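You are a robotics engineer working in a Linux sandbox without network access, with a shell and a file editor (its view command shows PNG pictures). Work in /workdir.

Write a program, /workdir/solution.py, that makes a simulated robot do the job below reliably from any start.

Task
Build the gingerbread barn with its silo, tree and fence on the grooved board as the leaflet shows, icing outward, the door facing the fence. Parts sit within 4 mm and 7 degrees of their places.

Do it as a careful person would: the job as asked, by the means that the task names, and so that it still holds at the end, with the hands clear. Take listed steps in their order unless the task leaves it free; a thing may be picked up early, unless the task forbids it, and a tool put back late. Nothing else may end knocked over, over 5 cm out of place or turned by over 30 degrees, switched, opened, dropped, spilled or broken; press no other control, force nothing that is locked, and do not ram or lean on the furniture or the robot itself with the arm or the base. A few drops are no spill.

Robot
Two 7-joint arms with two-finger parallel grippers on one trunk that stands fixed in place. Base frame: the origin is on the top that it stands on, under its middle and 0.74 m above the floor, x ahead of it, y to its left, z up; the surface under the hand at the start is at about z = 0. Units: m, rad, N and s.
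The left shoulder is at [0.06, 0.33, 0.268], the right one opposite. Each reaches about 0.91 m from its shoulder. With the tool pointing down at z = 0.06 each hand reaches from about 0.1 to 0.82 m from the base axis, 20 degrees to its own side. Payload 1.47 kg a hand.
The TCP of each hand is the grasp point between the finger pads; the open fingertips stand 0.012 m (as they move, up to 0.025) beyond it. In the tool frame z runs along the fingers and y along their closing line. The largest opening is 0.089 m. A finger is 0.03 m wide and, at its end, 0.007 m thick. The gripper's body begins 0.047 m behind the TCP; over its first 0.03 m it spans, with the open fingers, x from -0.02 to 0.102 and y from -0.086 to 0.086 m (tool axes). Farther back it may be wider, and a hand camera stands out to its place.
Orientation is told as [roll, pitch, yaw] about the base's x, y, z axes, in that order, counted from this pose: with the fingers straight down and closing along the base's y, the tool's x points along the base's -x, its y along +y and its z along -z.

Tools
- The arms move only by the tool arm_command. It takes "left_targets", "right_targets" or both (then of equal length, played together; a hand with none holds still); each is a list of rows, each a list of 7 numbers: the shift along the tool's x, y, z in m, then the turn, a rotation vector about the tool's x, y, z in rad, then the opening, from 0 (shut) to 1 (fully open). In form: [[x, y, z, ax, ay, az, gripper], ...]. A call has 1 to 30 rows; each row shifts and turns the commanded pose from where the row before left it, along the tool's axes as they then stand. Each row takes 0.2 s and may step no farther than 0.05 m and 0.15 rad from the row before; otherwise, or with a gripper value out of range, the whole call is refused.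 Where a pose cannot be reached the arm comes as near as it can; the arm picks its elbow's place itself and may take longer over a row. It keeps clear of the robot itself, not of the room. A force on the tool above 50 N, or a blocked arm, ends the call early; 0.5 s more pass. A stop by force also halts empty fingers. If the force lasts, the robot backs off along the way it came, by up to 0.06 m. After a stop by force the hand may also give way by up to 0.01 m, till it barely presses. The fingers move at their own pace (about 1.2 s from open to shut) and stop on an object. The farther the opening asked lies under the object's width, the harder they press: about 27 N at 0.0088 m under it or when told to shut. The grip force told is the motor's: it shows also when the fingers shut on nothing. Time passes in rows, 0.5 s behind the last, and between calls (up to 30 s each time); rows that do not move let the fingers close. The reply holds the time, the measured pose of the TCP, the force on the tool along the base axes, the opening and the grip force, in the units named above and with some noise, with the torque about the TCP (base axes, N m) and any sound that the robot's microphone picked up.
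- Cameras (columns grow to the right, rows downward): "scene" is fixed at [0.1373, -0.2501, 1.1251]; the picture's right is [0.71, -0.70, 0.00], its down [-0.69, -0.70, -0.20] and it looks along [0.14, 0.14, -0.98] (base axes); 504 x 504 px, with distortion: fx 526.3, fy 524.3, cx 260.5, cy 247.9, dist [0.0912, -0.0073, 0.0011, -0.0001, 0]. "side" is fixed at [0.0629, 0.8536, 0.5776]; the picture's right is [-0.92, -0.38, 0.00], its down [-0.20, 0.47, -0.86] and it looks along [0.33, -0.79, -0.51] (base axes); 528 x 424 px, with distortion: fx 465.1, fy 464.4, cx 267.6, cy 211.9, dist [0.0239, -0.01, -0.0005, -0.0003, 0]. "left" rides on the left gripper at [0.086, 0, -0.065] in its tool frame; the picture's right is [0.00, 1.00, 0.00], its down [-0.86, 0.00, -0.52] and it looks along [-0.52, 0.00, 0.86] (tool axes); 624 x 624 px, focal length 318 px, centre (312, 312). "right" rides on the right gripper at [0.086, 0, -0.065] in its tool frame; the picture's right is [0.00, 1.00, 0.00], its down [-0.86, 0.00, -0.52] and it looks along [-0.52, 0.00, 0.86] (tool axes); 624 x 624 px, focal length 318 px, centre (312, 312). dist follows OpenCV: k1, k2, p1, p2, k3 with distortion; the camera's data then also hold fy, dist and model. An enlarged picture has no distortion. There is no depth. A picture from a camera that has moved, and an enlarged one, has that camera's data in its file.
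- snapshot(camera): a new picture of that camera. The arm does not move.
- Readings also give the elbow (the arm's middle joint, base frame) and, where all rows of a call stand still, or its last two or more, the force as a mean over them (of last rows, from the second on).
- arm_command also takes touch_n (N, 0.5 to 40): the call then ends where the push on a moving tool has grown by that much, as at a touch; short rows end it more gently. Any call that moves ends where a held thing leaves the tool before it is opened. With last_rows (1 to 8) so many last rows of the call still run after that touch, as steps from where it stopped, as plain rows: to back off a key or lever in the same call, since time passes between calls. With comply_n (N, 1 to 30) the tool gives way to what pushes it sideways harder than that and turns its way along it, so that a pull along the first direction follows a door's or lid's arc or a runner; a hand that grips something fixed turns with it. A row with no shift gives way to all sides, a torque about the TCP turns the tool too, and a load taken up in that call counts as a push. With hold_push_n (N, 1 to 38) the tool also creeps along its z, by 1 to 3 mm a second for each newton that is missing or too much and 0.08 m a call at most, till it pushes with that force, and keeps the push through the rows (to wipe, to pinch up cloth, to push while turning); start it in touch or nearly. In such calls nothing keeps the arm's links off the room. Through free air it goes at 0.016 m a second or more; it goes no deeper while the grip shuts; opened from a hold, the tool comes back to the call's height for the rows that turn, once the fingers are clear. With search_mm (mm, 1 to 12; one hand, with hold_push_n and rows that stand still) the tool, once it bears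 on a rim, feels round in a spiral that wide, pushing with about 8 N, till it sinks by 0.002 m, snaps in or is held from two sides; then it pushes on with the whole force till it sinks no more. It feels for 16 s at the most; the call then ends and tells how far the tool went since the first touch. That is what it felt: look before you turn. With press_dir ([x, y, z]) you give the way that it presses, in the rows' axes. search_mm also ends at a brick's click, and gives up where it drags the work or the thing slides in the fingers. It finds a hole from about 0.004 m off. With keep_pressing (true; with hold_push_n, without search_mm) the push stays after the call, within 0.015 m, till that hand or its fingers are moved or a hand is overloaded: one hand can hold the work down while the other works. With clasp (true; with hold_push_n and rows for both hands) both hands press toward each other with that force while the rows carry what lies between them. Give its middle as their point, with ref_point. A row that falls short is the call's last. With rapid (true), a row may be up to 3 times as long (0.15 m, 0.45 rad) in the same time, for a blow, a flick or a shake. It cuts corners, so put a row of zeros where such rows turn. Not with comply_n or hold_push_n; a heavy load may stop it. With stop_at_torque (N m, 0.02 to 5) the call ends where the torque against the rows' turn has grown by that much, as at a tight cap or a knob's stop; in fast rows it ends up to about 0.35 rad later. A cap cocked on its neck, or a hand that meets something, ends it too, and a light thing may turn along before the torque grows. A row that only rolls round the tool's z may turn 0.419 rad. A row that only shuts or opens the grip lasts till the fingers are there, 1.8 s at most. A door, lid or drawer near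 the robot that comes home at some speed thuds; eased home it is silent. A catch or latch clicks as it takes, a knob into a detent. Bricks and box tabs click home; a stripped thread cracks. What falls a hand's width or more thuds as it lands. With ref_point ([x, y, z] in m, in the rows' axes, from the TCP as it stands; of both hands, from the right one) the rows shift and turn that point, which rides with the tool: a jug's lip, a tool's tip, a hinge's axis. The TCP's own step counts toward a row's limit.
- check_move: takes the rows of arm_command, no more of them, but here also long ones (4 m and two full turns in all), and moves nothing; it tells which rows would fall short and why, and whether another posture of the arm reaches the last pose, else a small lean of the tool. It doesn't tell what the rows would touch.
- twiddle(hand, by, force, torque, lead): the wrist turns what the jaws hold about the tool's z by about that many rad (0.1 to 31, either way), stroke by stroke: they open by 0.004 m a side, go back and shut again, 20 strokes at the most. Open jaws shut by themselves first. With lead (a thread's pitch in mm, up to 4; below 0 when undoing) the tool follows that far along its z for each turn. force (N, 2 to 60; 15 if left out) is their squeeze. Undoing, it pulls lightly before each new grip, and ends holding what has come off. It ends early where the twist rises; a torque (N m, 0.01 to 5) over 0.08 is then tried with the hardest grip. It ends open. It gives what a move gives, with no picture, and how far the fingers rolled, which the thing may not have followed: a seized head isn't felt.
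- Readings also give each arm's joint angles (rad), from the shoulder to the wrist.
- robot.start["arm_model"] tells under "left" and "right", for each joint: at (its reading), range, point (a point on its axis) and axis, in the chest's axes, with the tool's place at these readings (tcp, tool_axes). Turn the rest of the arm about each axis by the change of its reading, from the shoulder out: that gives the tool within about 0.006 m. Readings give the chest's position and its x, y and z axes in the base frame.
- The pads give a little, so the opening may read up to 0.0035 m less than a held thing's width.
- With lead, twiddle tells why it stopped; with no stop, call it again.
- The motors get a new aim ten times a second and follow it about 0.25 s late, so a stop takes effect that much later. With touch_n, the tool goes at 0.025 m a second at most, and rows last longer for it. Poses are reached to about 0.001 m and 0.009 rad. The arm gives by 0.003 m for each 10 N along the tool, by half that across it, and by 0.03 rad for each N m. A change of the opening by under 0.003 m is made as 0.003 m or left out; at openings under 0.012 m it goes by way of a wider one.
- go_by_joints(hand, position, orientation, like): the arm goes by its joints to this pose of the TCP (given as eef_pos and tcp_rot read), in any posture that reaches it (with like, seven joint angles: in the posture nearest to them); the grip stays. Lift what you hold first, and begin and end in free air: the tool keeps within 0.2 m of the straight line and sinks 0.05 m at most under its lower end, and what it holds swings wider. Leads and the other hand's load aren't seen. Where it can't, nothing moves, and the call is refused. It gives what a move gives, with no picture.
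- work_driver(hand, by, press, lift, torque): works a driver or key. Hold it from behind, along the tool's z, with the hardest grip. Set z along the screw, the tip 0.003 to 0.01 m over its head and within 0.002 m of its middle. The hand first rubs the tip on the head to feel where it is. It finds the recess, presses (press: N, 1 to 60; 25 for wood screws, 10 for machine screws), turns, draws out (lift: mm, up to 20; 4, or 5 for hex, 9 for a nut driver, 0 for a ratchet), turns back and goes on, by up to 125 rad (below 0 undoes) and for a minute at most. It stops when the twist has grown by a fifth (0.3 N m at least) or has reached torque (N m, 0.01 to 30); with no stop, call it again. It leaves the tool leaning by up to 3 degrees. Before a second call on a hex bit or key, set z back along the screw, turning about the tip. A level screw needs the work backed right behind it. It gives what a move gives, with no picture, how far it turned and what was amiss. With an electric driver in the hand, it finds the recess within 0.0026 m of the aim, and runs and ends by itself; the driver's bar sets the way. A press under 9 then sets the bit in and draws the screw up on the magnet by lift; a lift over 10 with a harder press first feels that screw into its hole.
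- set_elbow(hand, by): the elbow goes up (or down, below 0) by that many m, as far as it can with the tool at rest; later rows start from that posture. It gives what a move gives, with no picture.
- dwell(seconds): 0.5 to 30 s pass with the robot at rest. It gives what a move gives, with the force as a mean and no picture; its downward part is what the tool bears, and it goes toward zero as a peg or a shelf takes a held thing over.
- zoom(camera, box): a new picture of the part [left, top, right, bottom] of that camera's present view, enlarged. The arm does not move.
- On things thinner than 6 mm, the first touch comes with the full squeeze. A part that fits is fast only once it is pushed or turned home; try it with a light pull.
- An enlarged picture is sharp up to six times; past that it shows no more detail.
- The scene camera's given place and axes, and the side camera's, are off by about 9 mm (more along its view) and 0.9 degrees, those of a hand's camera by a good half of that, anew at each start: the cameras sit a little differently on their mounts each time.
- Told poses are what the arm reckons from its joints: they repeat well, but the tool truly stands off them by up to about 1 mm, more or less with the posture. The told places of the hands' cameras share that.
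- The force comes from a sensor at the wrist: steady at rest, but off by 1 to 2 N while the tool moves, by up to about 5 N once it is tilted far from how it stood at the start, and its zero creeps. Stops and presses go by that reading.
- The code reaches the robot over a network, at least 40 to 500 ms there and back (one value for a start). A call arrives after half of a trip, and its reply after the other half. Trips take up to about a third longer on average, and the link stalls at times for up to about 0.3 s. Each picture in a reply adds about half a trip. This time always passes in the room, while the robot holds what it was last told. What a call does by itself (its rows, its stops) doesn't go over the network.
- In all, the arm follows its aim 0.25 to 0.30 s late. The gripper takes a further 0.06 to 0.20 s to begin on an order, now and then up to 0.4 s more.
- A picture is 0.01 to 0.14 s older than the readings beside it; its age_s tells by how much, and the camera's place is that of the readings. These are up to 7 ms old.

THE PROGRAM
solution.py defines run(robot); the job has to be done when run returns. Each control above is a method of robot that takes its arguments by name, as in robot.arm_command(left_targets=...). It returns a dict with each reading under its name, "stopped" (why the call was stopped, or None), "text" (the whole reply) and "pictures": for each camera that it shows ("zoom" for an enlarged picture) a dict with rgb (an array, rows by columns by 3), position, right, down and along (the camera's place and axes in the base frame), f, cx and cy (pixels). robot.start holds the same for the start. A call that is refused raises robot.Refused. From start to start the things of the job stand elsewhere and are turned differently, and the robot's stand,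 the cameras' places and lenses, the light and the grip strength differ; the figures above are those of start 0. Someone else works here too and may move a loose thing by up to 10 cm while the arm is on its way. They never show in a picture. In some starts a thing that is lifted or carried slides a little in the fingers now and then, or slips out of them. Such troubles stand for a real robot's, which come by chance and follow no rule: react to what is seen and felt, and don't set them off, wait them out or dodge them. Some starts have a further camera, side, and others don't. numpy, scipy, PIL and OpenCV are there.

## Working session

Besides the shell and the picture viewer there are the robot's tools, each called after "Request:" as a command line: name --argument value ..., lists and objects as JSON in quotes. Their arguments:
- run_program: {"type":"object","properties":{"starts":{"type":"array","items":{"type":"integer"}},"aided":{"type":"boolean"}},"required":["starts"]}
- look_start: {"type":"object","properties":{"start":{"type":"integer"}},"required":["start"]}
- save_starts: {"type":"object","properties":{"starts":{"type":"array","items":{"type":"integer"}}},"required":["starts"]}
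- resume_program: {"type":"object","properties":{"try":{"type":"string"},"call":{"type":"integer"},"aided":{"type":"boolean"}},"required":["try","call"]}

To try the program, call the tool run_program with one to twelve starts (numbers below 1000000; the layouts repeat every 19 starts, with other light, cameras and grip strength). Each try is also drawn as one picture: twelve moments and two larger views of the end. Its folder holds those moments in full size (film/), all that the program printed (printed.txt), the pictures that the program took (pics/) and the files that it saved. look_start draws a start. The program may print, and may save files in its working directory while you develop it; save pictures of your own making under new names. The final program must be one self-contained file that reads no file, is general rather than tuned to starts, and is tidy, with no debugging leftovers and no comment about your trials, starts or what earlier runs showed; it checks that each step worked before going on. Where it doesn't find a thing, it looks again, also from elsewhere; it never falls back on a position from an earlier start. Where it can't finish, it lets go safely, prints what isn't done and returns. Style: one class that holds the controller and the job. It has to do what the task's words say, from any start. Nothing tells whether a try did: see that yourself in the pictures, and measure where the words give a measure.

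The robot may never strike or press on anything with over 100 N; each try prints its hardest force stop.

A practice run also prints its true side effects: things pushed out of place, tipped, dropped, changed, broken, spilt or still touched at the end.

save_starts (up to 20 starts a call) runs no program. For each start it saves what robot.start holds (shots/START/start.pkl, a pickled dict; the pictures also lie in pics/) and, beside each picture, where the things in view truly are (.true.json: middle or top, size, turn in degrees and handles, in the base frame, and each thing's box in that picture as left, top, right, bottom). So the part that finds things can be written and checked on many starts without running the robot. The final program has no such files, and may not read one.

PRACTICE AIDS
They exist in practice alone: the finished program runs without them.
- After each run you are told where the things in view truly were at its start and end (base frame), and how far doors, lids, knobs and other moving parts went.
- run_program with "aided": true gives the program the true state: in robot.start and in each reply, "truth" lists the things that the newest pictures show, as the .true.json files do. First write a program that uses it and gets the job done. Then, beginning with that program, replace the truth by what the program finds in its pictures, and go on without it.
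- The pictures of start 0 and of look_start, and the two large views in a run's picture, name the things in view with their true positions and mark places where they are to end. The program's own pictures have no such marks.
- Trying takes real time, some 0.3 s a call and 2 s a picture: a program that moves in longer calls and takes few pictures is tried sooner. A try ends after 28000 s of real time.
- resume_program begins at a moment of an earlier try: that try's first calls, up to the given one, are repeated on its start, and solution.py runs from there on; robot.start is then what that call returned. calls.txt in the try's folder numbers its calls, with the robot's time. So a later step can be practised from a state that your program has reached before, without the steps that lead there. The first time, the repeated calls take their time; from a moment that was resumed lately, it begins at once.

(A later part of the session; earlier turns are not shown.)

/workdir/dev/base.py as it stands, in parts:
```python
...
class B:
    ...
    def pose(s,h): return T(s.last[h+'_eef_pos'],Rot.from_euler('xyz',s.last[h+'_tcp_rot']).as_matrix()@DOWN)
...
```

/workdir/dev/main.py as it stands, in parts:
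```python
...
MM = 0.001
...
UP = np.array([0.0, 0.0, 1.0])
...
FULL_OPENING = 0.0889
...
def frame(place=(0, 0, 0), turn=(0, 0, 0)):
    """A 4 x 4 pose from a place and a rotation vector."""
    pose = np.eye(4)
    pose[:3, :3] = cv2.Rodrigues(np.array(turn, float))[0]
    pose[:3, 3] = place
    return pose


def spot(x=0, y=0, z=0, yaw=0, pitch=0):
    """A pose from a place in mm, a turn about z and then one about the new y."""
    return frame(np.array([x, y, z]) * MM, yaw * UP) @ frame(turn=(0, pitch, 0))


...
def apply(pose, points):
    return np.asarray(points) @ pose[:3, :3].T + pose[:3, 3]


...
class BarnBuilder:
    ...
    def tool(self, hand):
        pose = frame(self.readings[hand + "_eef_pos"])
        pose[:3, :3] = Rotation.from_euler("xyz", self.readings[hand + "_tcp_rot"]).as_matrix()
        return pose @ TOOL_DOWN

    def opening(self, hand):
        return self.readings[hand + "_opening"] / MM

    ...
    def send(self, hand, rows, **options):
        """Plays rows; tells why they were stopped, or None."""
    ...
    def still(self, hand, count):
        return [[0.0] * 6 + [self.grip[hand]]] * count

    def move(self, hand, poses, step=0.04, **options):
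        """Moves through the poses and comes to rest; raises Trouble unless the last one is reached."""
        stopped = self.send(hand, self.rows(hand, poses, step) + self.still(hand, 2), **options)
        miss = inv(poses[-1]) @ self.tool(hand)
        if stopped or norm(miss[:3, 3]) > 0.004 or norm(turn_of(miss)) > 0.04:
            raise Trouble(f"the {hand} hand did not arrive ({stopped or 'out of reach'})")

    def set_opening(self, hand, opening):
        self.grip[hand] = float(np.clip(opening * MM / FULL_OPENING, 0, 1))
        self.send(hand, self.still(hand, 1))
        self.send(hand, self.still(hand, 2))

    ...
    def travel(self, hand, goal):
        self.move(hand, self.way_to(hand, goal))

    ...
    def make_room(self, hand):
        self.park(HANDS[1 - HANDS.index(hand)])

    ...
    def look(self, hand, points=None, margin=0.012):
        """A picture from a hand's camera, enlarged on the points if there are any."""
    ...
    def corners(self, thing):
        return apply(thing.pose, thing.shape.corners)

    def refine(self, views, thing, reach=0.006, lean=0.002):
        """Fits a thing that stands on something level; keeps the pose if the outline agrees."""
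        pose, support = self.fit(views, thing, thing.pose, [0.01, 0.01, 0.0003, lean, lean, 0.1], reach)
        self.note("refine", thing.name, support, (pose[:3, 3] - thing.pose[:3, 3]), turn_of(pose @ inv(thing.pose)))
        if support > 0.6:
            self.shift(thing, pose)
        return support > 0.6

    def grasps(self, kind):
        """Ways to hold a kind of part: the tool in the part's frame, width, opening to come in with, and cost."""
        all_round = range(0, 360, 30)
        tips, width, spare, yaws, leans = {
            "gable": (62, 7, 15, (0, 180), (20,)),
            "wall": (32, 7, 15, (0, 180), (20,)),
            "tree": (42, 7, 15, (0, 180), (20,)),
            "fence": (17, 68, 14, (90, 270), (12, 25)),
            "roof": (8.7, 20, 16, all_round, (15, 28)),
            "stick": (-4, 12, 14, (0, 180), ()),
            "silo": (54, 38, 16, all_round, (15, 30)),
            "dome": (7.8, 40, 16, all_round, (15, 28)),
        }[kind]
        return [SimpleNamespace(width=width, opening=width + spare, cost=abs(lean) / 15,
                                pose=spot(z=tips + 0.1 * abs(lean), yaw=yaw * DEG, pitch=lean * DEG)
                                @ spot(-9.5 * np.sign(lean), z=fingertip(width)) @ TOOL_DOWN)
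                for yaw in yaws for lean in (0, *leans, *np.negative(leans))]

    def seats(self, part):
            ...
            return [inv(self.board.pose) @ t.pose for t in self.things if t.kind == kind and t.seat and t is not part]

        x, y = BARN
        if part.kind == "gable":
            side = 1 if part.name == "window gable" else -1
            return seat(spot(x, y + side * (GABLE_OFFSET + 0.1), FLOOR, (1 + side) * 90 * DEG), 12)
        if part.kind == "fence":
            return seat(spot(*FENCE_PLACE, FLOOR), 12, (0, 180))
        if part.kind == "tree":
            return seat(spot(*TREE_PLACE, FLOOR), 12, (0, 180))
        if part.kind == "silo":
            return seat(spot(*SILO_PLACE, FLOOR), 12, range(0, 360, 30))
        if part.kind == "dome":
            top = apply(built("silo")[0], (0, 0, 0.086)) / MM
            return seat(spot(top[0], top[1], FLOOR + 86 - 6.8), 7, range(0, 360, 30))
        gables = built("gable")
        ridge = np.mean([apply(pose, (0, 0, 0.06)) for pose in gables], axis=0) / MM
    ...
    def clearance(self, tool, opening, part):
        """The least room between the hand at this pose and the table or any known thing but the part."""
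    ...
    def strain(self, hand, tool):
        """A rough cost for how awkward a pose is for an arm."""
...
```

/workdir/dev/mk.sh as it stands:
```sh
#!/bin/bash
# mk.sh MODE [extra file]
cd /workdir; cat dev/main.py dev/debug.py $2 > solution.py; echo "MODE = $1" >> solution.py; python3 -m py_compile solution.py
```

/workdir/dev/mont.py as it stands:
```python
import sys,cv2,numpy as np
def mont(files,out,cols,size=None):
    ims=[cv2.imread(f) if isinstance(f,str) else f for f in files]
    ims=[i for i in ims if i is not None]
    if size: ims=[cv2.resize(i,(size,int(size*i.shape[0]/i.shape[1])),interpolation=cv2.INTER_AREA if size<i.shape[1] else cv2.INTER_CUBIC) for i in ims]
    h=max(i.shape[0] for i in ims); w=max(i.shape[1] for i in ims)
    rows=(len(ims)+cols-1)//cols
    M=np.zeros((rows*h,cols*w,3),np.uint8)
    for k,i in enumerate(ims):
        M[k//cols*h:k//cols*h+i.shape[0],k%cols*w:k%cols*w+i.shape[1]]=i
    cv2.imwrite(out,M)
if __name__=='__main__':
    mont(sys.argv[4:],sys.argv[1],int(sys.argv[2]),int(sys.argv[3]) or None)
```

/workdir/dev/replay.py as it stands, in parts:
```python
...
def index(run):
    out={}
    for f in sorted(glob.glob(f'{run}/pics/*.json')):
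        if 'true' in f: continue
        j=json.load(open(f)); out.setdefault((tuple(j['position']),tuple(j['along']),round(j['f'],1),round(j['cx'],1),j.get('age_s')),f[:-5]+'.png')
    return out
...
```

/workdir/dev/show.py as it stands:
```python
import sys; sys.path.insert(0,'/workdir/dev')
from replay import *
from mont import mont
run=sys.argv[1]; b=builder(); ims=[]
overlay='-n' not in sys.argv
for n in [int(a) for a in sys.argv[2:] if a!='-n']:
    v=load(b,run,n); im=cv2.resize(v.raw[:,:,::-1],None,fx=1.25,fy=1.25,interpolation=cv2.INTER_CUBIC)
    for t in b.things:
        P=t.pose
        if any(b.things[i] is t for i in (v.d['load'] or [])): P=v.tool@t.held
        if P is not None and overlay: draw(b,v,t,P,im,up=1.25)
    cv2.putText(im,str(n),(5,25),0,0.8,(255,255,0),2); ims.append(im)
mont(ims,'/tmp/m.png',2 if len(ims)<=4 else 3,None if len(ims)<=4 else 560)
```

View /tmp/m.png

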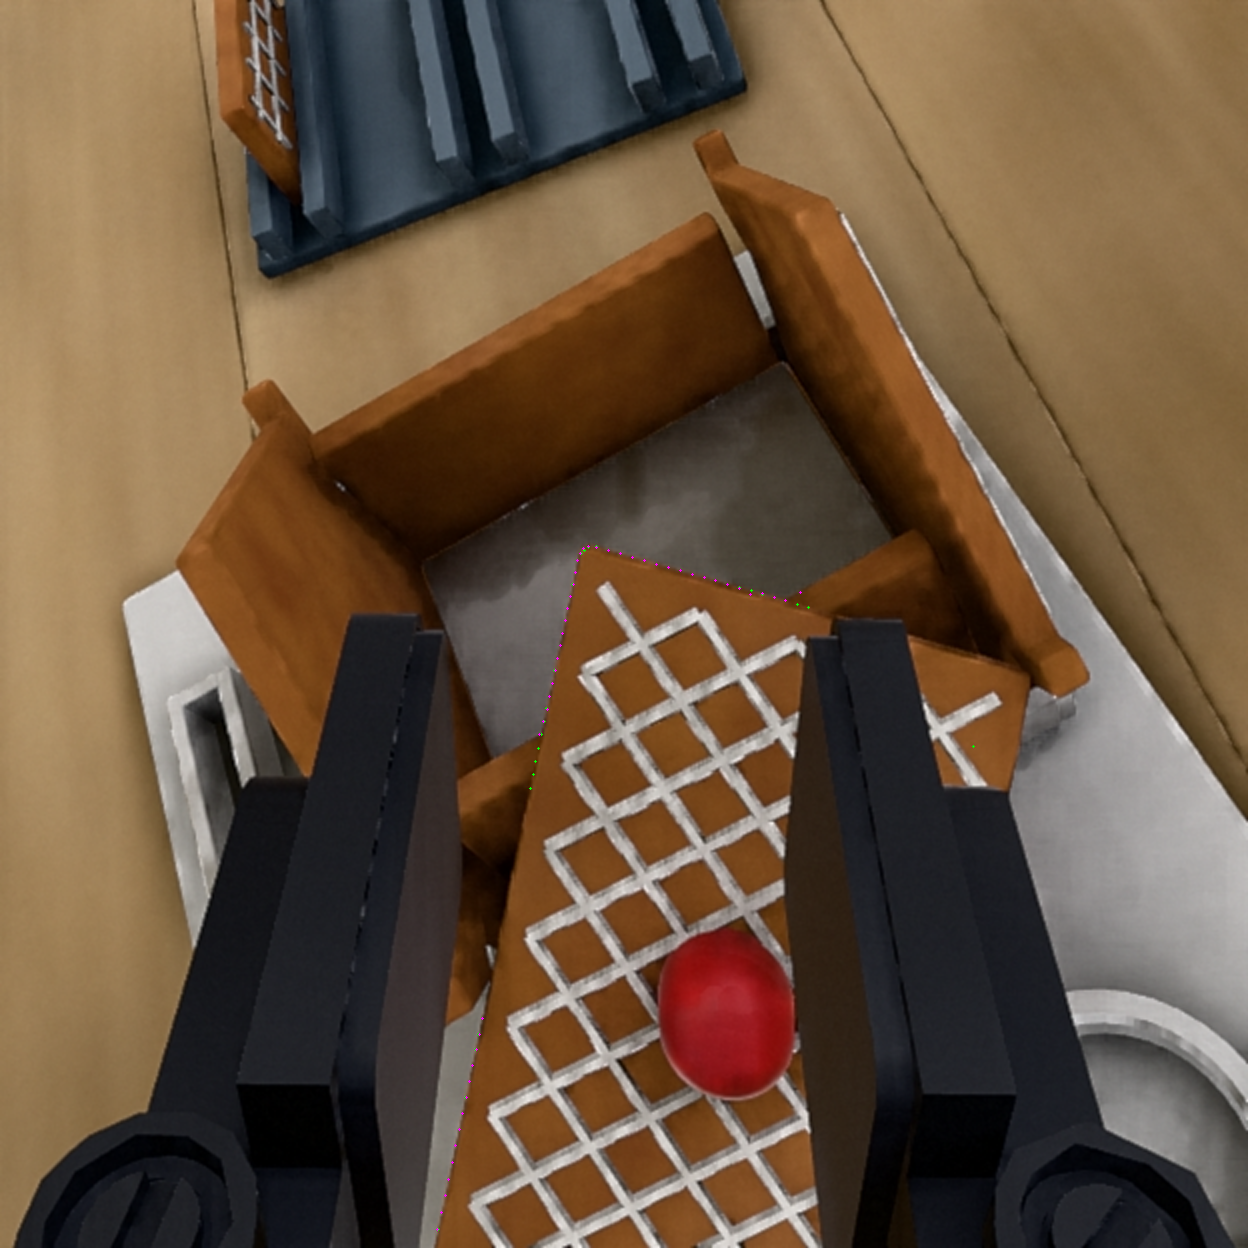

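View /workdir/runs/013_start0/film.png

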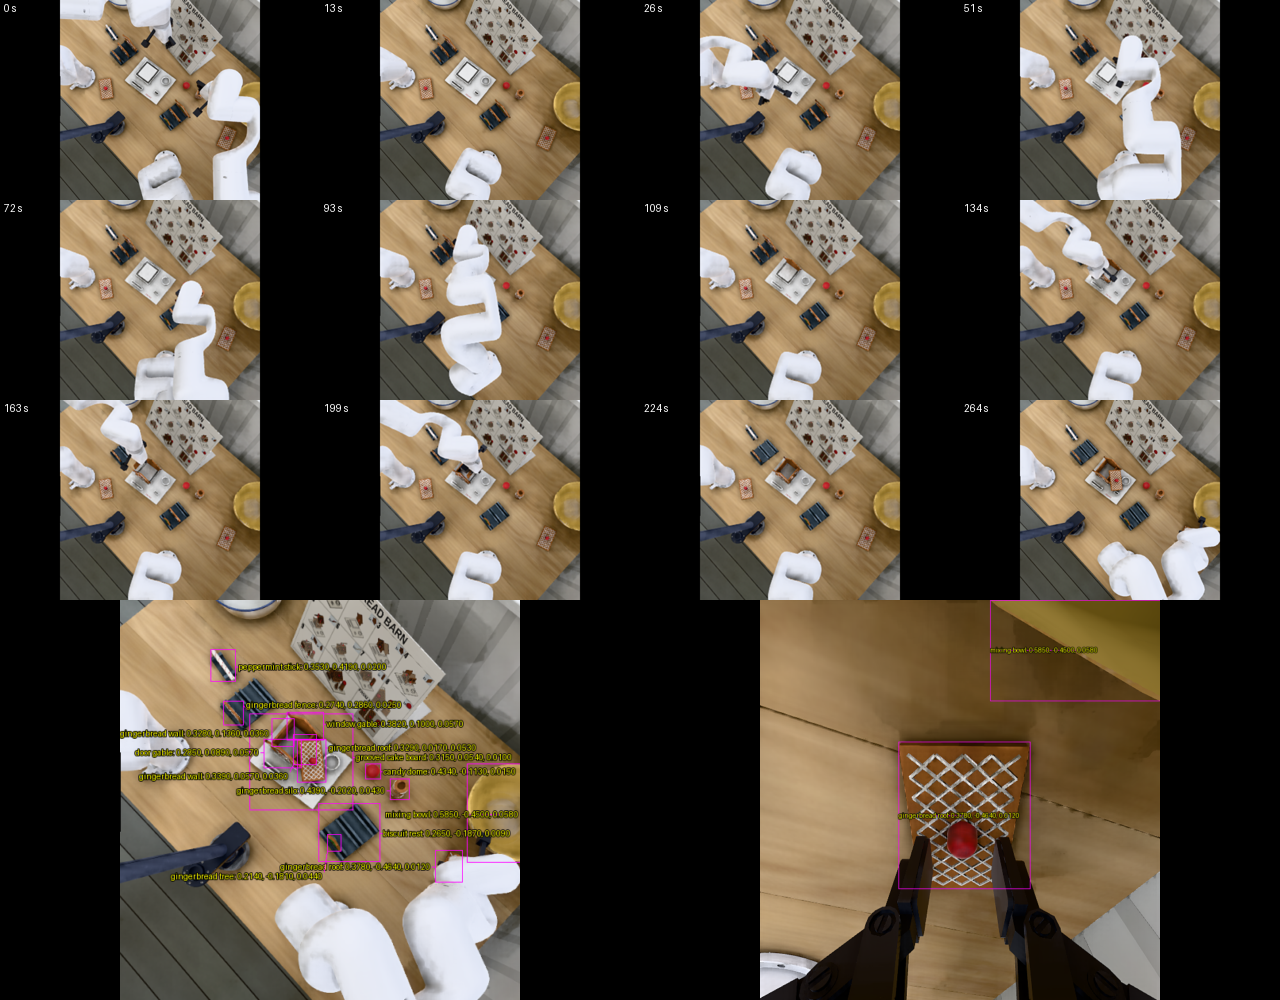

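```bash
cd /workdir
cat > dev/x_grip.py <<'E'
RESUME="/workdir/runs/013_start0/state0043_window_gable.pkl"
class X(Resumed):
    def over(self, hand, part, grasp):
        self.make_room(hand)
        self.grip[hand] = grasp.opening * MM / FULL_OPENING
        take = part.pose @ grasp.pose
        self.travel(hand, take @ spot(z=-70))
        self.refine([self.look(hand, self.corners(part))], part)
        take = part.pose @ grasp.pose
        self.move(hand, [take], 0.01)
    def probe(self, hand, part, grasp, asks, limit):
        self.over(hand, part, grasp)
        self.look(hand, self.corners(part))
        for a in asks:
            self.set_opening(hand, grasp.width + 6)
            self.set_opening(hand, a)
            self.send(hand, self.still(hand, 3))
            print(part.name, "ask", a, "open", round(self.opening(hand), 2), "force", self.readings[hand + "_grasp_force"], self.readings[hand + "_contact_force"])
            if self.readings[hand + "_grasp_force"] > limit: break
        self.look(hand, self.corners(part))
        self.set_opening(hand, grasp.opening)
        self.send(hand, self.still(hand, 10))
        self.look(hand, self.corners(part))
        self.move(hand, [frame(0.08 * UP) @ self.tool(hand)])
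    def best(self, hand, part):
        gs = [g for g in self.grasps(part.kind) if g.cost == 0]
        bowl = np.array([0.585, -0.45])
        return min(gs, key=lambda g: self.strain(hand, part.pose @ g.pose) - 10 * min(0.02, self.clearance(part.pose @ g.pose, g.opening, part)) - 5 * norm(apply(part.pose @ g.pose, (0.1, 0, 0))[:2] - bowl))
    def build(self):
        roofs = sorted([t for t in self.things if t.kind == "roof"], key=lambda t: t.pose[1, 3])
        get = lambda k: [t for t in self.things if t.kind == k][0]
        self.probe("right", roofs[0], self.best("right", roofs[0]), [21, 20, 19.5, 19, 18.5, 18, 17, 16], 5)
        self.probe("right", roofs[1], self.best("right", roofs[1]), [19, 18, 17, 16, 14, 12, 0], 100)
        self.probe("right", get("dome"), self.best("right", get("dome")), [41, 40, 39.5, 39, 38, 37, 35, 30], 100)
        self.probe("right", get("silo"), self.best("right", get("silo")), [39, 38, 37.5, 37, 36, 34, 30], 100)
        self.probe("left", get("stick"), self.best("left", get("stick")), [13, 12, 11, 10, 8, 0], 100)
E
dev/mk.sh X dev/x_grip.py
```

```text
(no output)
```

Request:
resume_program --try "013_start0" --call 43 --aided true

```text
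start 0: the program ran to its end; ended at 134 s after 52 calls; force stops 0; side effects: none; picture: runs/014_start0/film.png
truly, at the start (base frame, m): grooved cake board middle [0.315, 0.054, 0.01], turned -83.0 degrees; door gable middle [0.377, 0.279, 0.055], turned -94.0 degrees; window gable middle [0.317, -0.193, 0.055], turned -96.0 degrees; gingerbread wall middle [0.325, 0.282, 0.034], turned -94.0 degrees; gingerbread roof middle [0.103, 0.193, 0.012], turned -34.0 degrees; gingerbread wall middle [0.265, -0.187, 0.034], turned -96.0 degrees; gingerbread roof middle [0.378, -0.464, 0.012], turned -71.0 degrees; peppermint stick middle [0.353, 0.419, 0.02], turned 170.0 degrees; gingerbread silo middle [0.439, -0.202, 0.043], turned -44.0 degrees; candy dome middle [0.434, -0.113, 0.015], turned -171.0 degrees; gingerbread tree middle [0.214, -0.181, 0.044], turned -96.0 degrees; gingerbread fence middle [0.274, 0.286, 0.025], turned -94.0 degrees; gingerbread leaflet middle [0.614, 0.113, 0.133], turned -96.0 degrees; biscuit rest middle [0.265, -0.187, 0.009], turned -96.0 degrees; biscuit rest middle [0.325, 0.282, 0.009], turned -94.0 degrees; mixing bowl middle [0.585, -0.45, 0.058], turned -90.0 degrees
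truly, at the end (base frame, m): grooved cake board middle [0.315, 0.054, 0.01], turned -83.0 degrees; door gable middle [0.377, 0.279, 0.055], turned -94.0 degrees; window gable middle [0.317, -0.193, 0.055], turned -96.0 degrees; gingerbread wall middle [0.325, 0.282, 0.034], turned -94.0 degrees; gingerbread roof middle [0.103, 0.193, 0.012], turned -34.0 degrees; gingerbread wall middle [0.265, -0.187, 0.034], turned -96.0 degrees; gingerbread roof middle [0.377, -0.464, 0.012], turned -71.0 degrees; peppermint stick middle [0.353, 0.419, 0.02], turned 170.0 degrees; gingerbread silo middle [0.439, -0.202, 0.043], turned -44.0 degrees; candy dome middle [0.434, -0.113, 0.015], turned -171.0 degrees; gingerbread tree middle [0.214, -0.181, 0.044], turned -96.0 degrees; gingerbread fence middle [0.274, 0.286, 0.025], turned -94.0 degrees; biscuit rest middle [0.325, 0.282, 0.009], turned -94.0 degrees; biscuit rest middle [0.265, -0.187, 0.009], turned -96.0 degrees; candy rest middle [0.353, 0.419, 0.01], turned -100.0 degrees
[2 t=73.0] refine roof 0.9565 [-0.36  0.27 -0.14] [ 0.27 -0.67  0.09]
roof ask 21 open 21.3 force 0.1 [0.3, -0.1, 0.2]
roof ask 20 open 20.5 force 0.0 [0.4, -0.1, 0.3]
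roof ask 19.5 open 19.8 force 0.2 [0.3, -0.1, 0.6]
roof ask 19 open 19.8 force 1.7 [0.5, -0.2, 0.3]
roof ask 18.5 open 19.4 force 2.7 [0.3, -0.1, 0.3]
roof ask 18 open 19.4 force 2.7 [0.4, -0.2, 0.3]
roof ask 17 open 19.4 force 4.2 [0.5, -0.2, 0.3]
roof ask 16 open 18.6 force 6.2 [0.4, -0.4, 0.4]
   [52 arm_command] right hand out of reach, approached as far as the arm can: row 8 (row 8: the arm would meet the other arm; short by 0.016 m and 0.105 rad)
Traceback (most recent call last):
  File "solution.py", line 839, in run
    (cls or MODE)(spy).build()
    ~~~~~~~~~~~~~~~~~~~~~~~~^^
  File "solution.py", line 895, in build
    self.probe("right", roofs[1], self.best("right", roofs[1]), [19, 18, 17, 16, 14, 12, 0], 100)
    ~~~~~~~~~~^^^^^^^^^^^^^^^^^^^^^^^^^^^^^^^^^^^^^^^^^^^^^^^^^^^^^^^^^^^^^^^^^^^^^^^^^^^^^^^^^^^
  File "solution.py", line 874, in probe
    self.over(hand, part, grasp)
    ~~~~~~~~~^^^^^^^^^^^^^^^^^^^
  File "solution.py", line 869, in over
    self.travel(hand, take @ spot(z=-70))
    ~~~~~~~~~~~^^^^^^^^^^^^^^^^^^^^^^^^^^
  File "solution.py", line 327, in travel
    self.move(hand, self.way_to(hand, goal))
    ~~~~~~~~~^^^^^^^^^^^^^^^^^^^^^^^^^^^^^^^
  File "solution.py", line 264, in move
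    raise Trouble(f"the {hand} hand did not arrive ({stopped or 'out of reach'})")
<run_path>.Trouble: the right hand did not arrive (out of reach)
cpu 0.794971144
```

```bash
cd /workdir && python3 - <<'E'
s=open('dev/x_grip.py').read()
s=s.replace('''        self.probe("right", roofs[0], self.best("right", roofs[0]), [21, 20, 19.5, 19, 18.5, 18, 17, 16], 5)
        self.probe("right", roofs[1], self.best("right", roofs[1]), [19, 18, 17, 16, 14, 12, 0], 100)
''','''        self.probe("right", roofs[0], self.best("right", roofs[0]), [16, 15, 14, 13, 12, 10, 6, 0], 100)
''')
open('dev/x_grip.py','w').write(s)
E
dev/mk.sh X dev/x_grip.py; python3 dev/show.py runs/014_start0 $(ls runs/014_start0/view*.pkl | sed 's/.*view0*\([0-9]*\).pkl/\1/' | tail -3); cp /tmp/m.png /tmp/m1.png
```

```text
(no output)
```

Request:
resume_program --try "013_start0" --call 43 --aided true

```text
start 0: the program ran to its end; ended at 254 s after 150 calls; force stops 0; side effects: gb roof1 broken; gb ridge is still touched; picture: runs/015_start0/film.png
truly, at the start (base frame, m): grooved cake board middle [0.315, 0.054, 0.01], turned -83.0 degrees; door gable middle [0.377, 0.279, 0.055], turned -94.0 degrees; window gable middle [0.317, -0.193, 0.055], turned -96.0 degrees; gingerbread wall middle [0.325, 0.282, 0.034], turned -94.0 degrees; gingerbread roof middle [0.103, 0.193, 0.012], turned -34.0 degrees; gingerbread wall middle [0.265, -0.187, 0.034], turned -96.0 degrees; gingerbread roof middle [0.378, -0.464, 0.012], turned -71.0 degrees; peppermint stick middle [0.353, 0.419, 0.02], turned 170.0 degrees; gingerbread silo middle [0.439, -0.202, 0.043], turned -44.0 degrees; candy dome middle [0.434, -0.113, 0.015], turned -171.0 degrees; gingerbread tree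 middle [0.214, -0.181, 0.044], turned -96.0 degrees; gingerbread fence middle [0.274, 0.286, 0.025], turned -94.0 degrees; gingerbread leaflet middle [0.614, 0.113, 0.133], turned -96.0 degrees; biscuit rest middle [0.265, -0.187, 0.009], turned -96.0 degrees; biscuit rest middle [0.325, 0.282, 0.009], turned -94.0 degrees; mixing bowl middle [0.585, -0.45, 0.058], turned -90.0 degrees
truly, at the end (base frame, m): grooved cake board middle [0.315, 0.054, 0.01], turned -83.0 degrees; door gable middle [0.377, 0.279, 0.055], turned -94.0 degrees; window gable middle [0.317, -0.193, 0.055], turned -96.0 degrees; gingerbread wall middle [0.325, 0.282, 0.034], turned -94.0 degrees; gingerbread roof middle [0.103, 0.193, 0.012], turned -34.0 degrees; gingerbread wall middle [0.265, -0.187, 0.034], turned -96.0 degrees; gingerbread roof middle [0.377, -0.463, 0.012], turned -71.0 degrees; peppermint stick middle [0.355, 0.419, 0.019], turned 170.0 degrees; gingerbread silo middle [0.44, -0.202, 0.043], turned -44.0 degrees; candy dome middle [0.435, -0.113, 0.015], turned -171.0 degrees; gingerbread tree middle [0.214, -0.181, 0.044], turned -96.0 degrees; gingerbread fence middle [0.274, 0.286, 0.025], turned -94.0 degrees; candy rest middle [0.354, 0.419, 0.009], turned -100.0 degrees; biscuit rest middle [0.325, 0.282, 0.009], turned -94.0 degrees; enamel dough pan middle [0.585, 0.55, 0.038], turned -90.0 degrees; gingerbread leaflet middle [0.614, 0.113, 0.133], turned -96.0 degrees
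[2 t=72.9] refine roof 0.962 [-0.31  0.27 -0.07] [ 0.19 -0.69 -0.78]
roof ask 16 open 19.4 force 5.6 [0.6, 0.0, 0.5]
roof ask 15 open 18.6 force 9.1 [0.4, -0.1, 0.2]
roof ask 14 open 18.6 force 10.1 [0.4, -0.2, 0.4]
roof ask 13 open 18.6 force 13.3 [0.4, -0.1, 0.3]
roof ask 12 open 18.2 force 15.2 [0.5, -0.1, 0.3]
roof ask 10 open 17.5 force 20.6 [0.4, -0.2, 0.3]
roof ask 6 open 16.3 force 26.2 [0.4, -0.5, 0.4]
roof ask 0 open 16.3 force 26.9 [0.4, -0.5, 0.4]
[53 t=137.5] refine dome 0.9265 [0.92 0.42 0.14] [ -0.06  -0.06 -12.12]
dome ask 41 open 40.7 force 0.1 [0.3, -0.3, 0.3]
dome ask 40 open 39.9 force 0.0 [0.3, -0.2, 0.0]
dome ask 39.5 open 39.9 force 1.7 [0.3, -0.2, 0.1]
dome ask 39 open 39.9 force 2.2 [0.6, -0.1, 0.3]
dome ask 38 open 39.9 force 4.8 [0.7, -0.2, 0.4]
dome ask 37 open 39.9 force 4.9 [0.8, -0.2, 0.3]
dome ask 35 open 39.9 force 10.2 [0.8, -0.2, 0.3]
dome ask 30 open 39.9 force 23.4 [0.9, -0.1, 0.6]
[103 t=192.5] refine silo 0.7537 [ 1.08 -0.71 -0.33] [-0.77  0.06 11.76]
silo ask 39 open 38.8 force 0.1 [0.5, -0.4, 0.2]
silo ask 38 open 37.6 force 0.4 [0.2, -0.5, 0.2]
silo ask 37.5 open 37.6 force 0.3 [0.4, -0.4, 0.2]
silo ask 37 open 37.2 force 1.4 [0.3, -0.8, 0.6]
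silo ask 36 open 37.2 force 1.8 [0.1, -0.6, 0.6]
silo ask 34 open 36.5 force 5.9 [0.4, -0.7, 0.6]
silo ask 30 open 35.7 force 13.5 [-0.2, -1.1, 3.2]
[149 t=251.3] refine stick 0.8582 [ 0.31 -0.17  0.18] [-0.06  0.01  7.81]
Traceback (most recent call last):
  File "solution.py", line 839, in run
    (cls or MODE)(spy).build()
    ~~~~~~~~~~~~~~~~~~~~~~~~^^
  File "solution.py", line 897, in build
    self.probe("left", get("stick"), self.best("left", get("stick")), [13, 12, 11, 10, 8, 0], 100)
    ~~~~~~~~~~^^^^^^^^^^^^^^^^^^^^^^^^^^^^^^^^^^^^^^^^^^^^^^^^^^^^^^^^^^^^^^^^^^^^^^^^^^^^^^^^^^^^
  File "solution.py", line 874, in probe
    self.over(hand, part, grasp)
    ~~~~~~~~~^^^^^^^^^^^^^^^^^^^
  File "solution.py", line 872, in over
    self.move(hand, [take], 0.01)
    ~~~~~~~~~^^^^^^^^^^^^^^^^^^^^
  File "solution.py", line 264, in move
    raise Trouble(f"the {hand} hand did not arrive ({stopped or 'out of reach'})")
<run_path>.Trouble: the left hand did not arrive (out of reach)
cpu 1.186698969
```

```bash
cd /workdir
V=$(ls runs/015_start0/view*.pkl | sed 's/.*view0*\([0-9]*\).pkl/\1/'); echo $V; python3 dev/show.py runs/015_start0 $(echo $V | cut -d' ' -f2,3,4,10,11,12)
```

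```text
2 4 45 49 53 55 96 100 103 105 141 145 149
```

View /tmp/m.png

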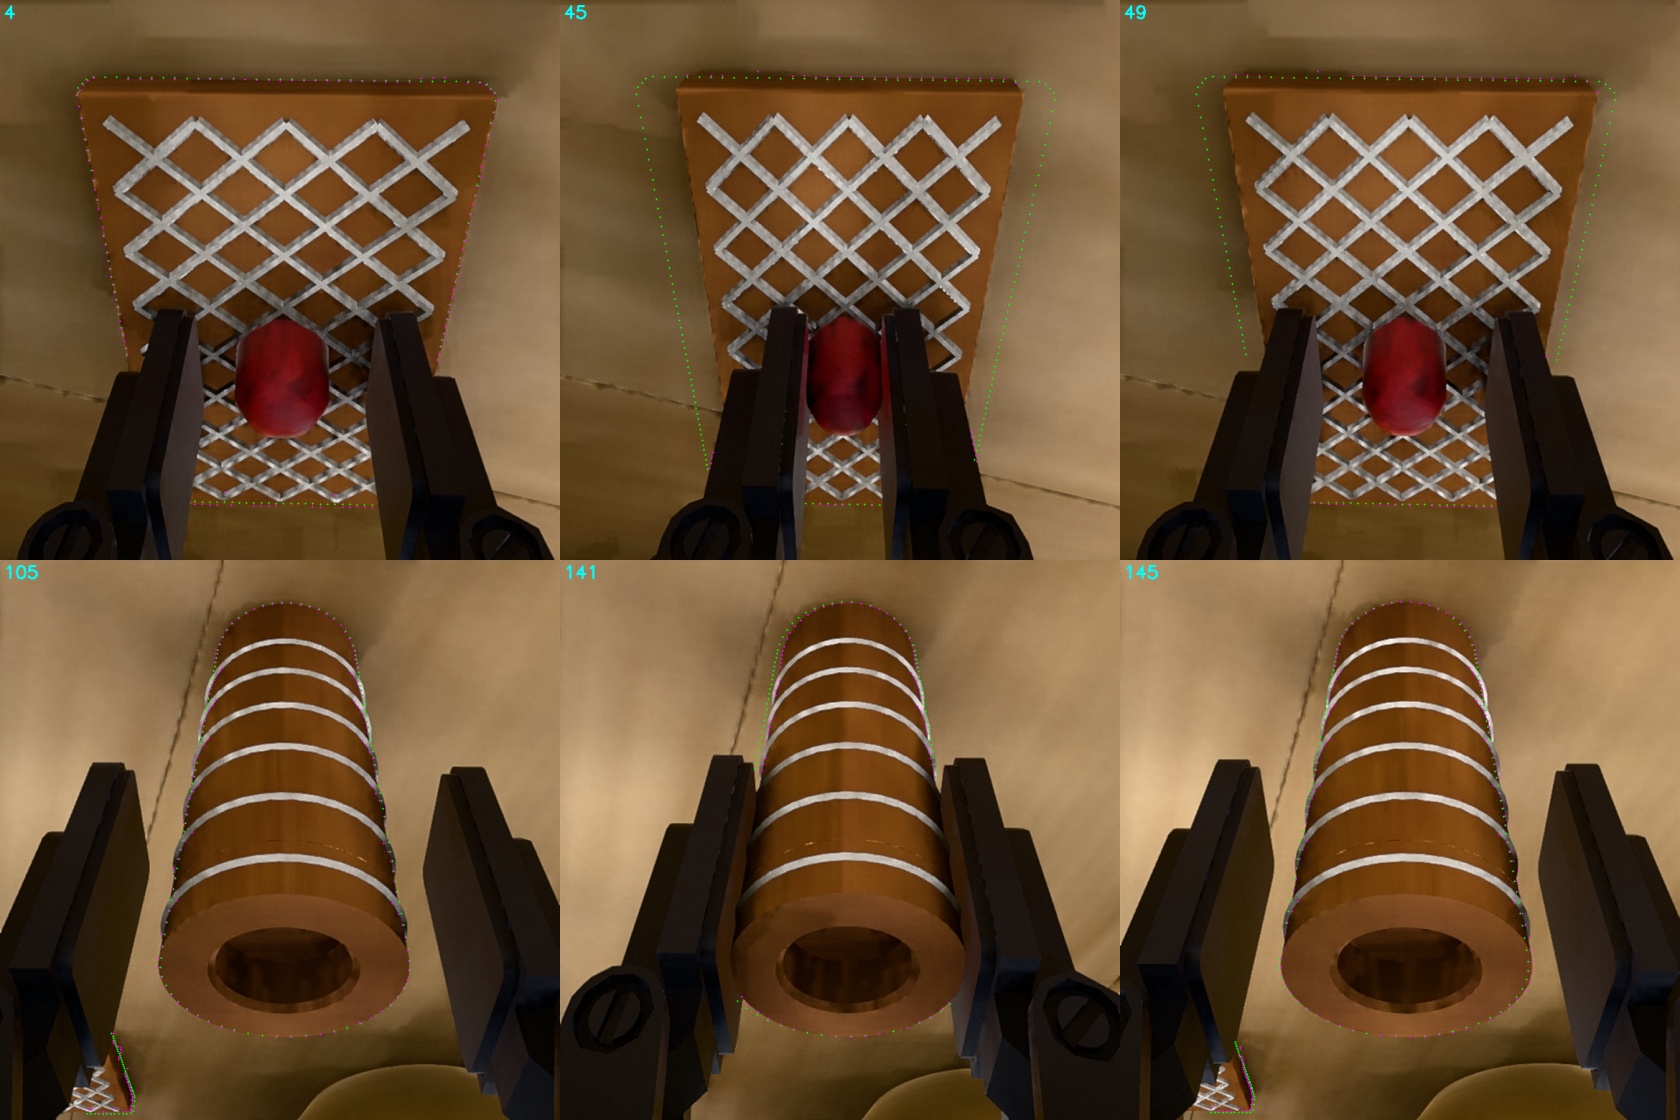

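View /tmp/m1.png

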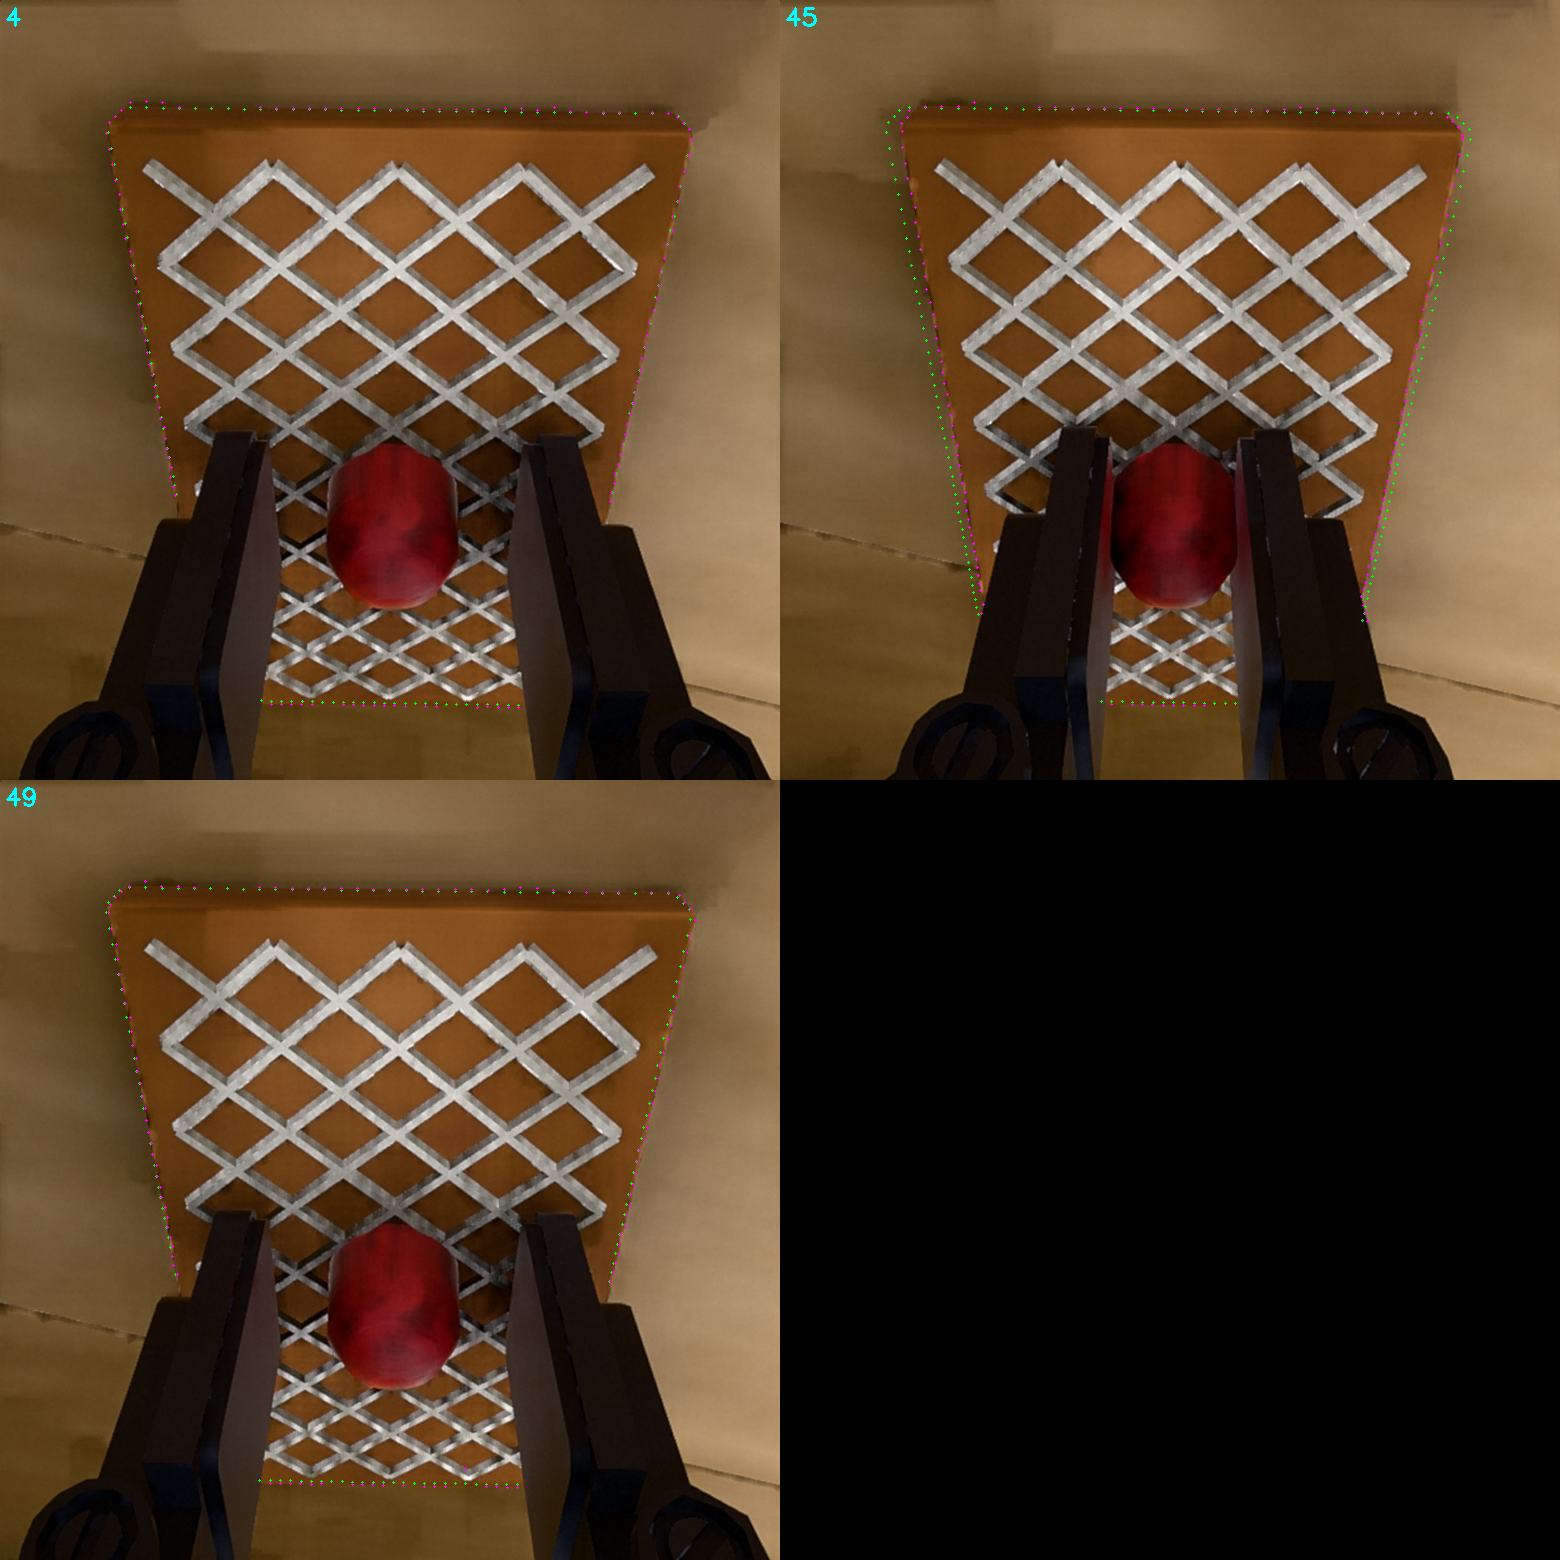

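```bash
cd /workdir && python3 - <<'E'
s=open('dev/main.py').read()
s=s.replace('"stick": (-4, 12, 14, (0, 180), ()),','"stick": (-4, 12, 14, (90, 270), ()),')
open('dev/main.py','w').write(s)
s=open('dev/x_grip.py').read()
s=s[:s.index('        self.probe("right", roofs[0]')]
s+='''        wall = [t for t in self.things if t.kind == "wall" and t.pose[1, 3] < 0][0]
        self.probe("right", wall, self.best("right", wall), [6, 5, 4, 3, 2, 1, 0, 5, 4], 100)
        self.probe("left", get("fence"), self.best("left", get("fence")), [68, 67, 66, 65, 64, 63, 66], 100)
        self.probe("left", get("stick"), self.best("left", get("stick")), [12, 11, 10, 9, 8, 6], 100)
'''
s=s.replace("self.look(hand, self.corners(part))\n","self.look(hand, self.corners(part), 0.002)\n")
open('dev/x_grip.py','w').write(s)
E
dev/mk.sh X dev/x_grip.py
```

```text
(no output)
```

Request:
resume_program --try "013_start0" --call 43 --aided true

```text
start 0: the program ran to its end; ended at 77 s after 3 calls; force stops 0; side effects: gb back is still touched; picture: runs/016_start0/film.png
truly, at the start (base frame, m): grooved cake board middle [0.315, 0.054, 0.01], turned -83.0 degrees; door gable middle [0.377, 0.279, 0.055], turned -94.0 degrees; window gable middle [0.317, -0.193, 0.055], turned -96.0 degrees; gingerbread wall middle [0.325, 0.282, 0.034], turned -94.0 degrees; gingerbread roof middle [0.103, 0.193, 0.012], turned -34.0 degrees; gingerbread wall middle [0.265, -0.187, 0.034], turned -96.0 degrees; gingerbread roof middle [0.378, -0.464, 0.012], turned -71.0 degrees; peppermint stick middle [0.353, 0.419, 0.02], turned 170.0 degrees; gingerbread silo middle [0.439, -0.202, 0.043], turned -44.0 degrees; candy dome middle [0.434, -0.113, 0.015], turned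 -171.0 degrees; gingerbread tree middle [0.214, -0.181, 0.044], turned -96.0 degrees; gingerbread fence middle [0.274, 0.286, 0.025], turned -94.0 degrees; gingerbread leaflet middle [0.614, 0.113, 0.133], turned -96.0 degrees; biscuit rest middle [0.265, -0.187, 0.009], turned -96.0 degrees; biscuit rest middle [0.325, 0.282, 0.009], turned -94.0 degrees; mixing bowl middle [0.585, -0.45, 0.058], turned -90.0 degrees
truly, at the end (base frame, m): grooved cake board middle [0.315, 0.054, 0.01], turned -83.0 degrees; door gable middle [0.377, 0.279, 0.055], turned -94.0 degrees; window gable middle [0.318, -0.193, 0.053], turned -96.0 degrees; gingerbread wall middle [0.325, 0.282, 0.034], turned -94.0 degrees; gingerbread roof middle [0.103, 0.193, 0.012], turned -34.0 degrees; gingerbread wall middle [0.265, -0.187, 0.034], turned -96.0 degrees; gingerbread roof middle [0.378, -0.464, 0.012], turned -71.0 degrees; peppermint stick middle [0.353, 0.419, 0.02], turned 170.0 degrees; gingerbread silo middle [0.439, -0.202, 0.043], turned -44.0 degrees; candy dome middle [0.434, -0.113, 0.015], turned -171.0 degrees; gingerbread tree middle [0.214, -0.181, 0.044], turned -96.0 degrees; gingerbread fence middle [0.274, 0.286, 0.025], turned -94.0 degrees; biscuit rest middle [0.265, -0.187, 0.009], turned -96.0 degrees; mixing bowl middle [0.585, -0.45, 0.058], turned -90.0 degrees
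[2 t=74.5] refine wall 0.9786 [0.8  0.11 0.01] [-0.01  0.15 -8.09]
Traceback (most recent call last):
  File "solution.py", line 839, in run
    (cls or MODE)(spy).build()
    ~~~~~~~~~~~~~~~~~~~~~~~~^^
  File "solution.py", line 895, in build
    self.probe("right", wall, self.best("right", wall), [6, 5, 4, 3, 2, 1, 0, 5, 4], 100)
    ~~~~~~~~~~^^^^^^^^^^^^^^^^^^^^^^^^^^^^^^^^^^^^^^^^^^^^^^^^^^^^^^^^^^^^^^^^^^^^^^^^^^^
  File "solution.py", line 874, in probe
    self.over(hand, part, grasp)
    ~~~~~~~~~^^^^^^^^^^^^^^^^^^^
  File "solution.py", line 872, in over
    self.move(hand, [take], 0.01)
    ~~~~~~~~~^^^^^^^^^^^^^^^^^^^^
  File "solution.py", line 264, in move
    raise Trouble(f"the {hand} hand did not arrive ({stopped or 'out of reach'})")
<run_path>.Trouble: the right hand did not arrive (out of reach)
cpu 0.530485385
```

```bash
cd /workdir && python3 - <<'E'
s=open('dev/x_grip.py').read()
s=s.replace('state0043_window_gable','state0121_roof').replace('t.kind == "wall" and t.pose[1, 3] < 0','t.kind == "tree"')
open('dev/x_grip.py','w').write(s)
E
dev/mk.sh X dev/x_grip.py
```

```text
(no output)
```

Request:
resume_program --try "013_start0" --call 121 --aided true

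```text
start 0: the program ran to its end; ended at 399 s after 145 calls; force stops 0; side effects: none; picture: runs/017_start0/film.png
truly, at the start (base frame, m): grooved cake board middle [0.315, 0.054, 0.01], turned -83.0 degrees; door gable middle [0.377, 0.279, 0.055], turned -94.0 degrees; window gable middle [0.317, -0.193, 0.055], turned -96.0 degrees; gingerbread wall middle [0.325, 0.282, 0.034], turned -94.0 degrees; gingerbread roof middle [0.103, 0.193, 0.012], turned -34.0 degrees; gingerbread wall middle [0.265, -0.187, 0.034], turned -96.0 degrees; gingerbread roof middle [0.378, -0.464, 0.012], turned -71.0 degrees; peppermint stick middle [0.353, 0.419, 0.02], turned 170.0 degrees; gingerbread silo middle [0.439, -0.202, 0.043], turned -44.0 degrees; candy dome middle [0.434, -0.113, 0.015], turned -171.0 degrees; gingerbread tree middle [0.214, -0.181, 0.044], turned -96.0 degrees; gingerbread fence middle [0.274, 0.286, 0.025], turned -94.0 degrees; gingerbread leaflet middle [0.614, 0.113, 0.133], turned -96.0 degrees; biscuit rest middle [0.265, -0.187, 0.009], turned -96.0 degrees; biscuit rest middle [0.325, 0.282, 0.009], turned -94.0 degrees; mixing bowl middle [0.585, -0.45, 0.058], turned -90.0 degrees
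truly, at the end (base frame, m): grooved cake board middle [0.315, 0.054, 0.01], turned -83.0 degrees; door gable middle [0.287, 0.088, 0.057], turned -82.0 degrees; window gable middle [0.381, 0.1, 0.057], turned 97.0 degrees; gingerbread wall middle [0.328, 0.136, 0.036], turned -173.0 degrees; gingerbread roof middle [0.103, 0.193, 0.012], turned -34.0 degrees; gingerbread wall middle [0.34, 0.053, 0.036], turned 7.0 degrees; gingerbread roof middle [0.378, -0.464, 0.012], turned -71.0 degrees; peppermint stick middle [0.354, 0.418, 0.02], turned 170.0 degrees; gingerbread silo middle [0.439, -0.202, 0.043], turned -44.0 degrees; candy dome middle [0.434, -0.113, 0.015], turned -171.0 degrees; gingerbread tree middle [0.213, -0.181, 0.044], turned -97.0 degrees; gingerbread fence middle [0.274, 0.285, 0.025], turned -94.0 degrees; candy rest middle [0.353, 0.419, 0.01], turned -100.0 degrees; biscuit rest middle [0.325, 0.282, 0.009], turned -94.0 degrees; enamel dough pan middle [0.585, 0.55, 0.038], turned -90.0 degrees; gingerbread leaflet middle [0.614, 0.113, 0.133], turned -96.0 degrees
[4 t=231.2] refine tree 0.9722 [-0.23  0.02  0.07] [  0.36   1.74 -22.32]
tree ask 6 open 6.8 force 2.8 [0.6, -0.2, 0.3]
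tree ask 5 open 6.1 force 21.5 [0.6, -0.1, 0.5]
tree ask 4 open 6.5 force 5.4 [0.8, -0.3, 0.5]
tree ask 3 open 6.5 force 10.1 [0.6, -0.6, 0.7]
tree ask 2 open 6.5 force 10.5 [0.5, -0.5, 0.7]
tree ask 1 open 5.7 force 25.7 [0.5, -0.5, 0.6]
tree ask 0 open 5.7 force 26.3 [0.5, -0.6, 0.7]
tree ask 5 open 6.1 force 2.7 [0.5, -0.6, 0.8]
tree ask 4 open 6.1 force 5.3 [0.5, -0.4, 0.8]
[62 t=305.3] refine fence 1 [-1.08 -0.57  0.22] [ 0.03 -0.13  4.89]
fence ask 68 open 68.4 force 0.1 [0.3, 0.2, 0.2]
fence ask 67 open 67.6 force 0.6 [0.2, 0.2, 0.3]
fence ask 66 open 66.9 force 2.3 [0.4, 0.1, 1.0]
fence ask 65 open 66.5 force 3.6 [0.2, 0.1, 1.1]
fence ask 64 open 66.1 force 4.3 [0.2, 0.2, 1.2]
fence ask 63 open 65.7 force 6.7 [0.4, 0.2, 1.9]
fence ask 66 open 66.9 force 1.5 [0.1, 0.1, 0.7]
[107 t=357.3] refine stick 0.9478 [-0.02 -1.55  0.05] [0.06 0.01 6.81]
stick ask 12 open 12.2 force 0.3 [0.3, 0.2, -0.2]
stick ask 11 open 11.8 force 1.3 [0.3, 0.2, -0.3]
stick ask 10 open 11.0 force 4.3 [0.4, 0.1, -0.1]
stick ask 9 open 11.0 force 7.4 [0.2, 0.1, -0.2]
stick ask 8 open 11.0 force 8.0 [0.2, 0.1, -0.1]
stick ask 6 open 11.0 force 13.1 [0.2, 0.0, -0.1]
cpu 1.144550971
```

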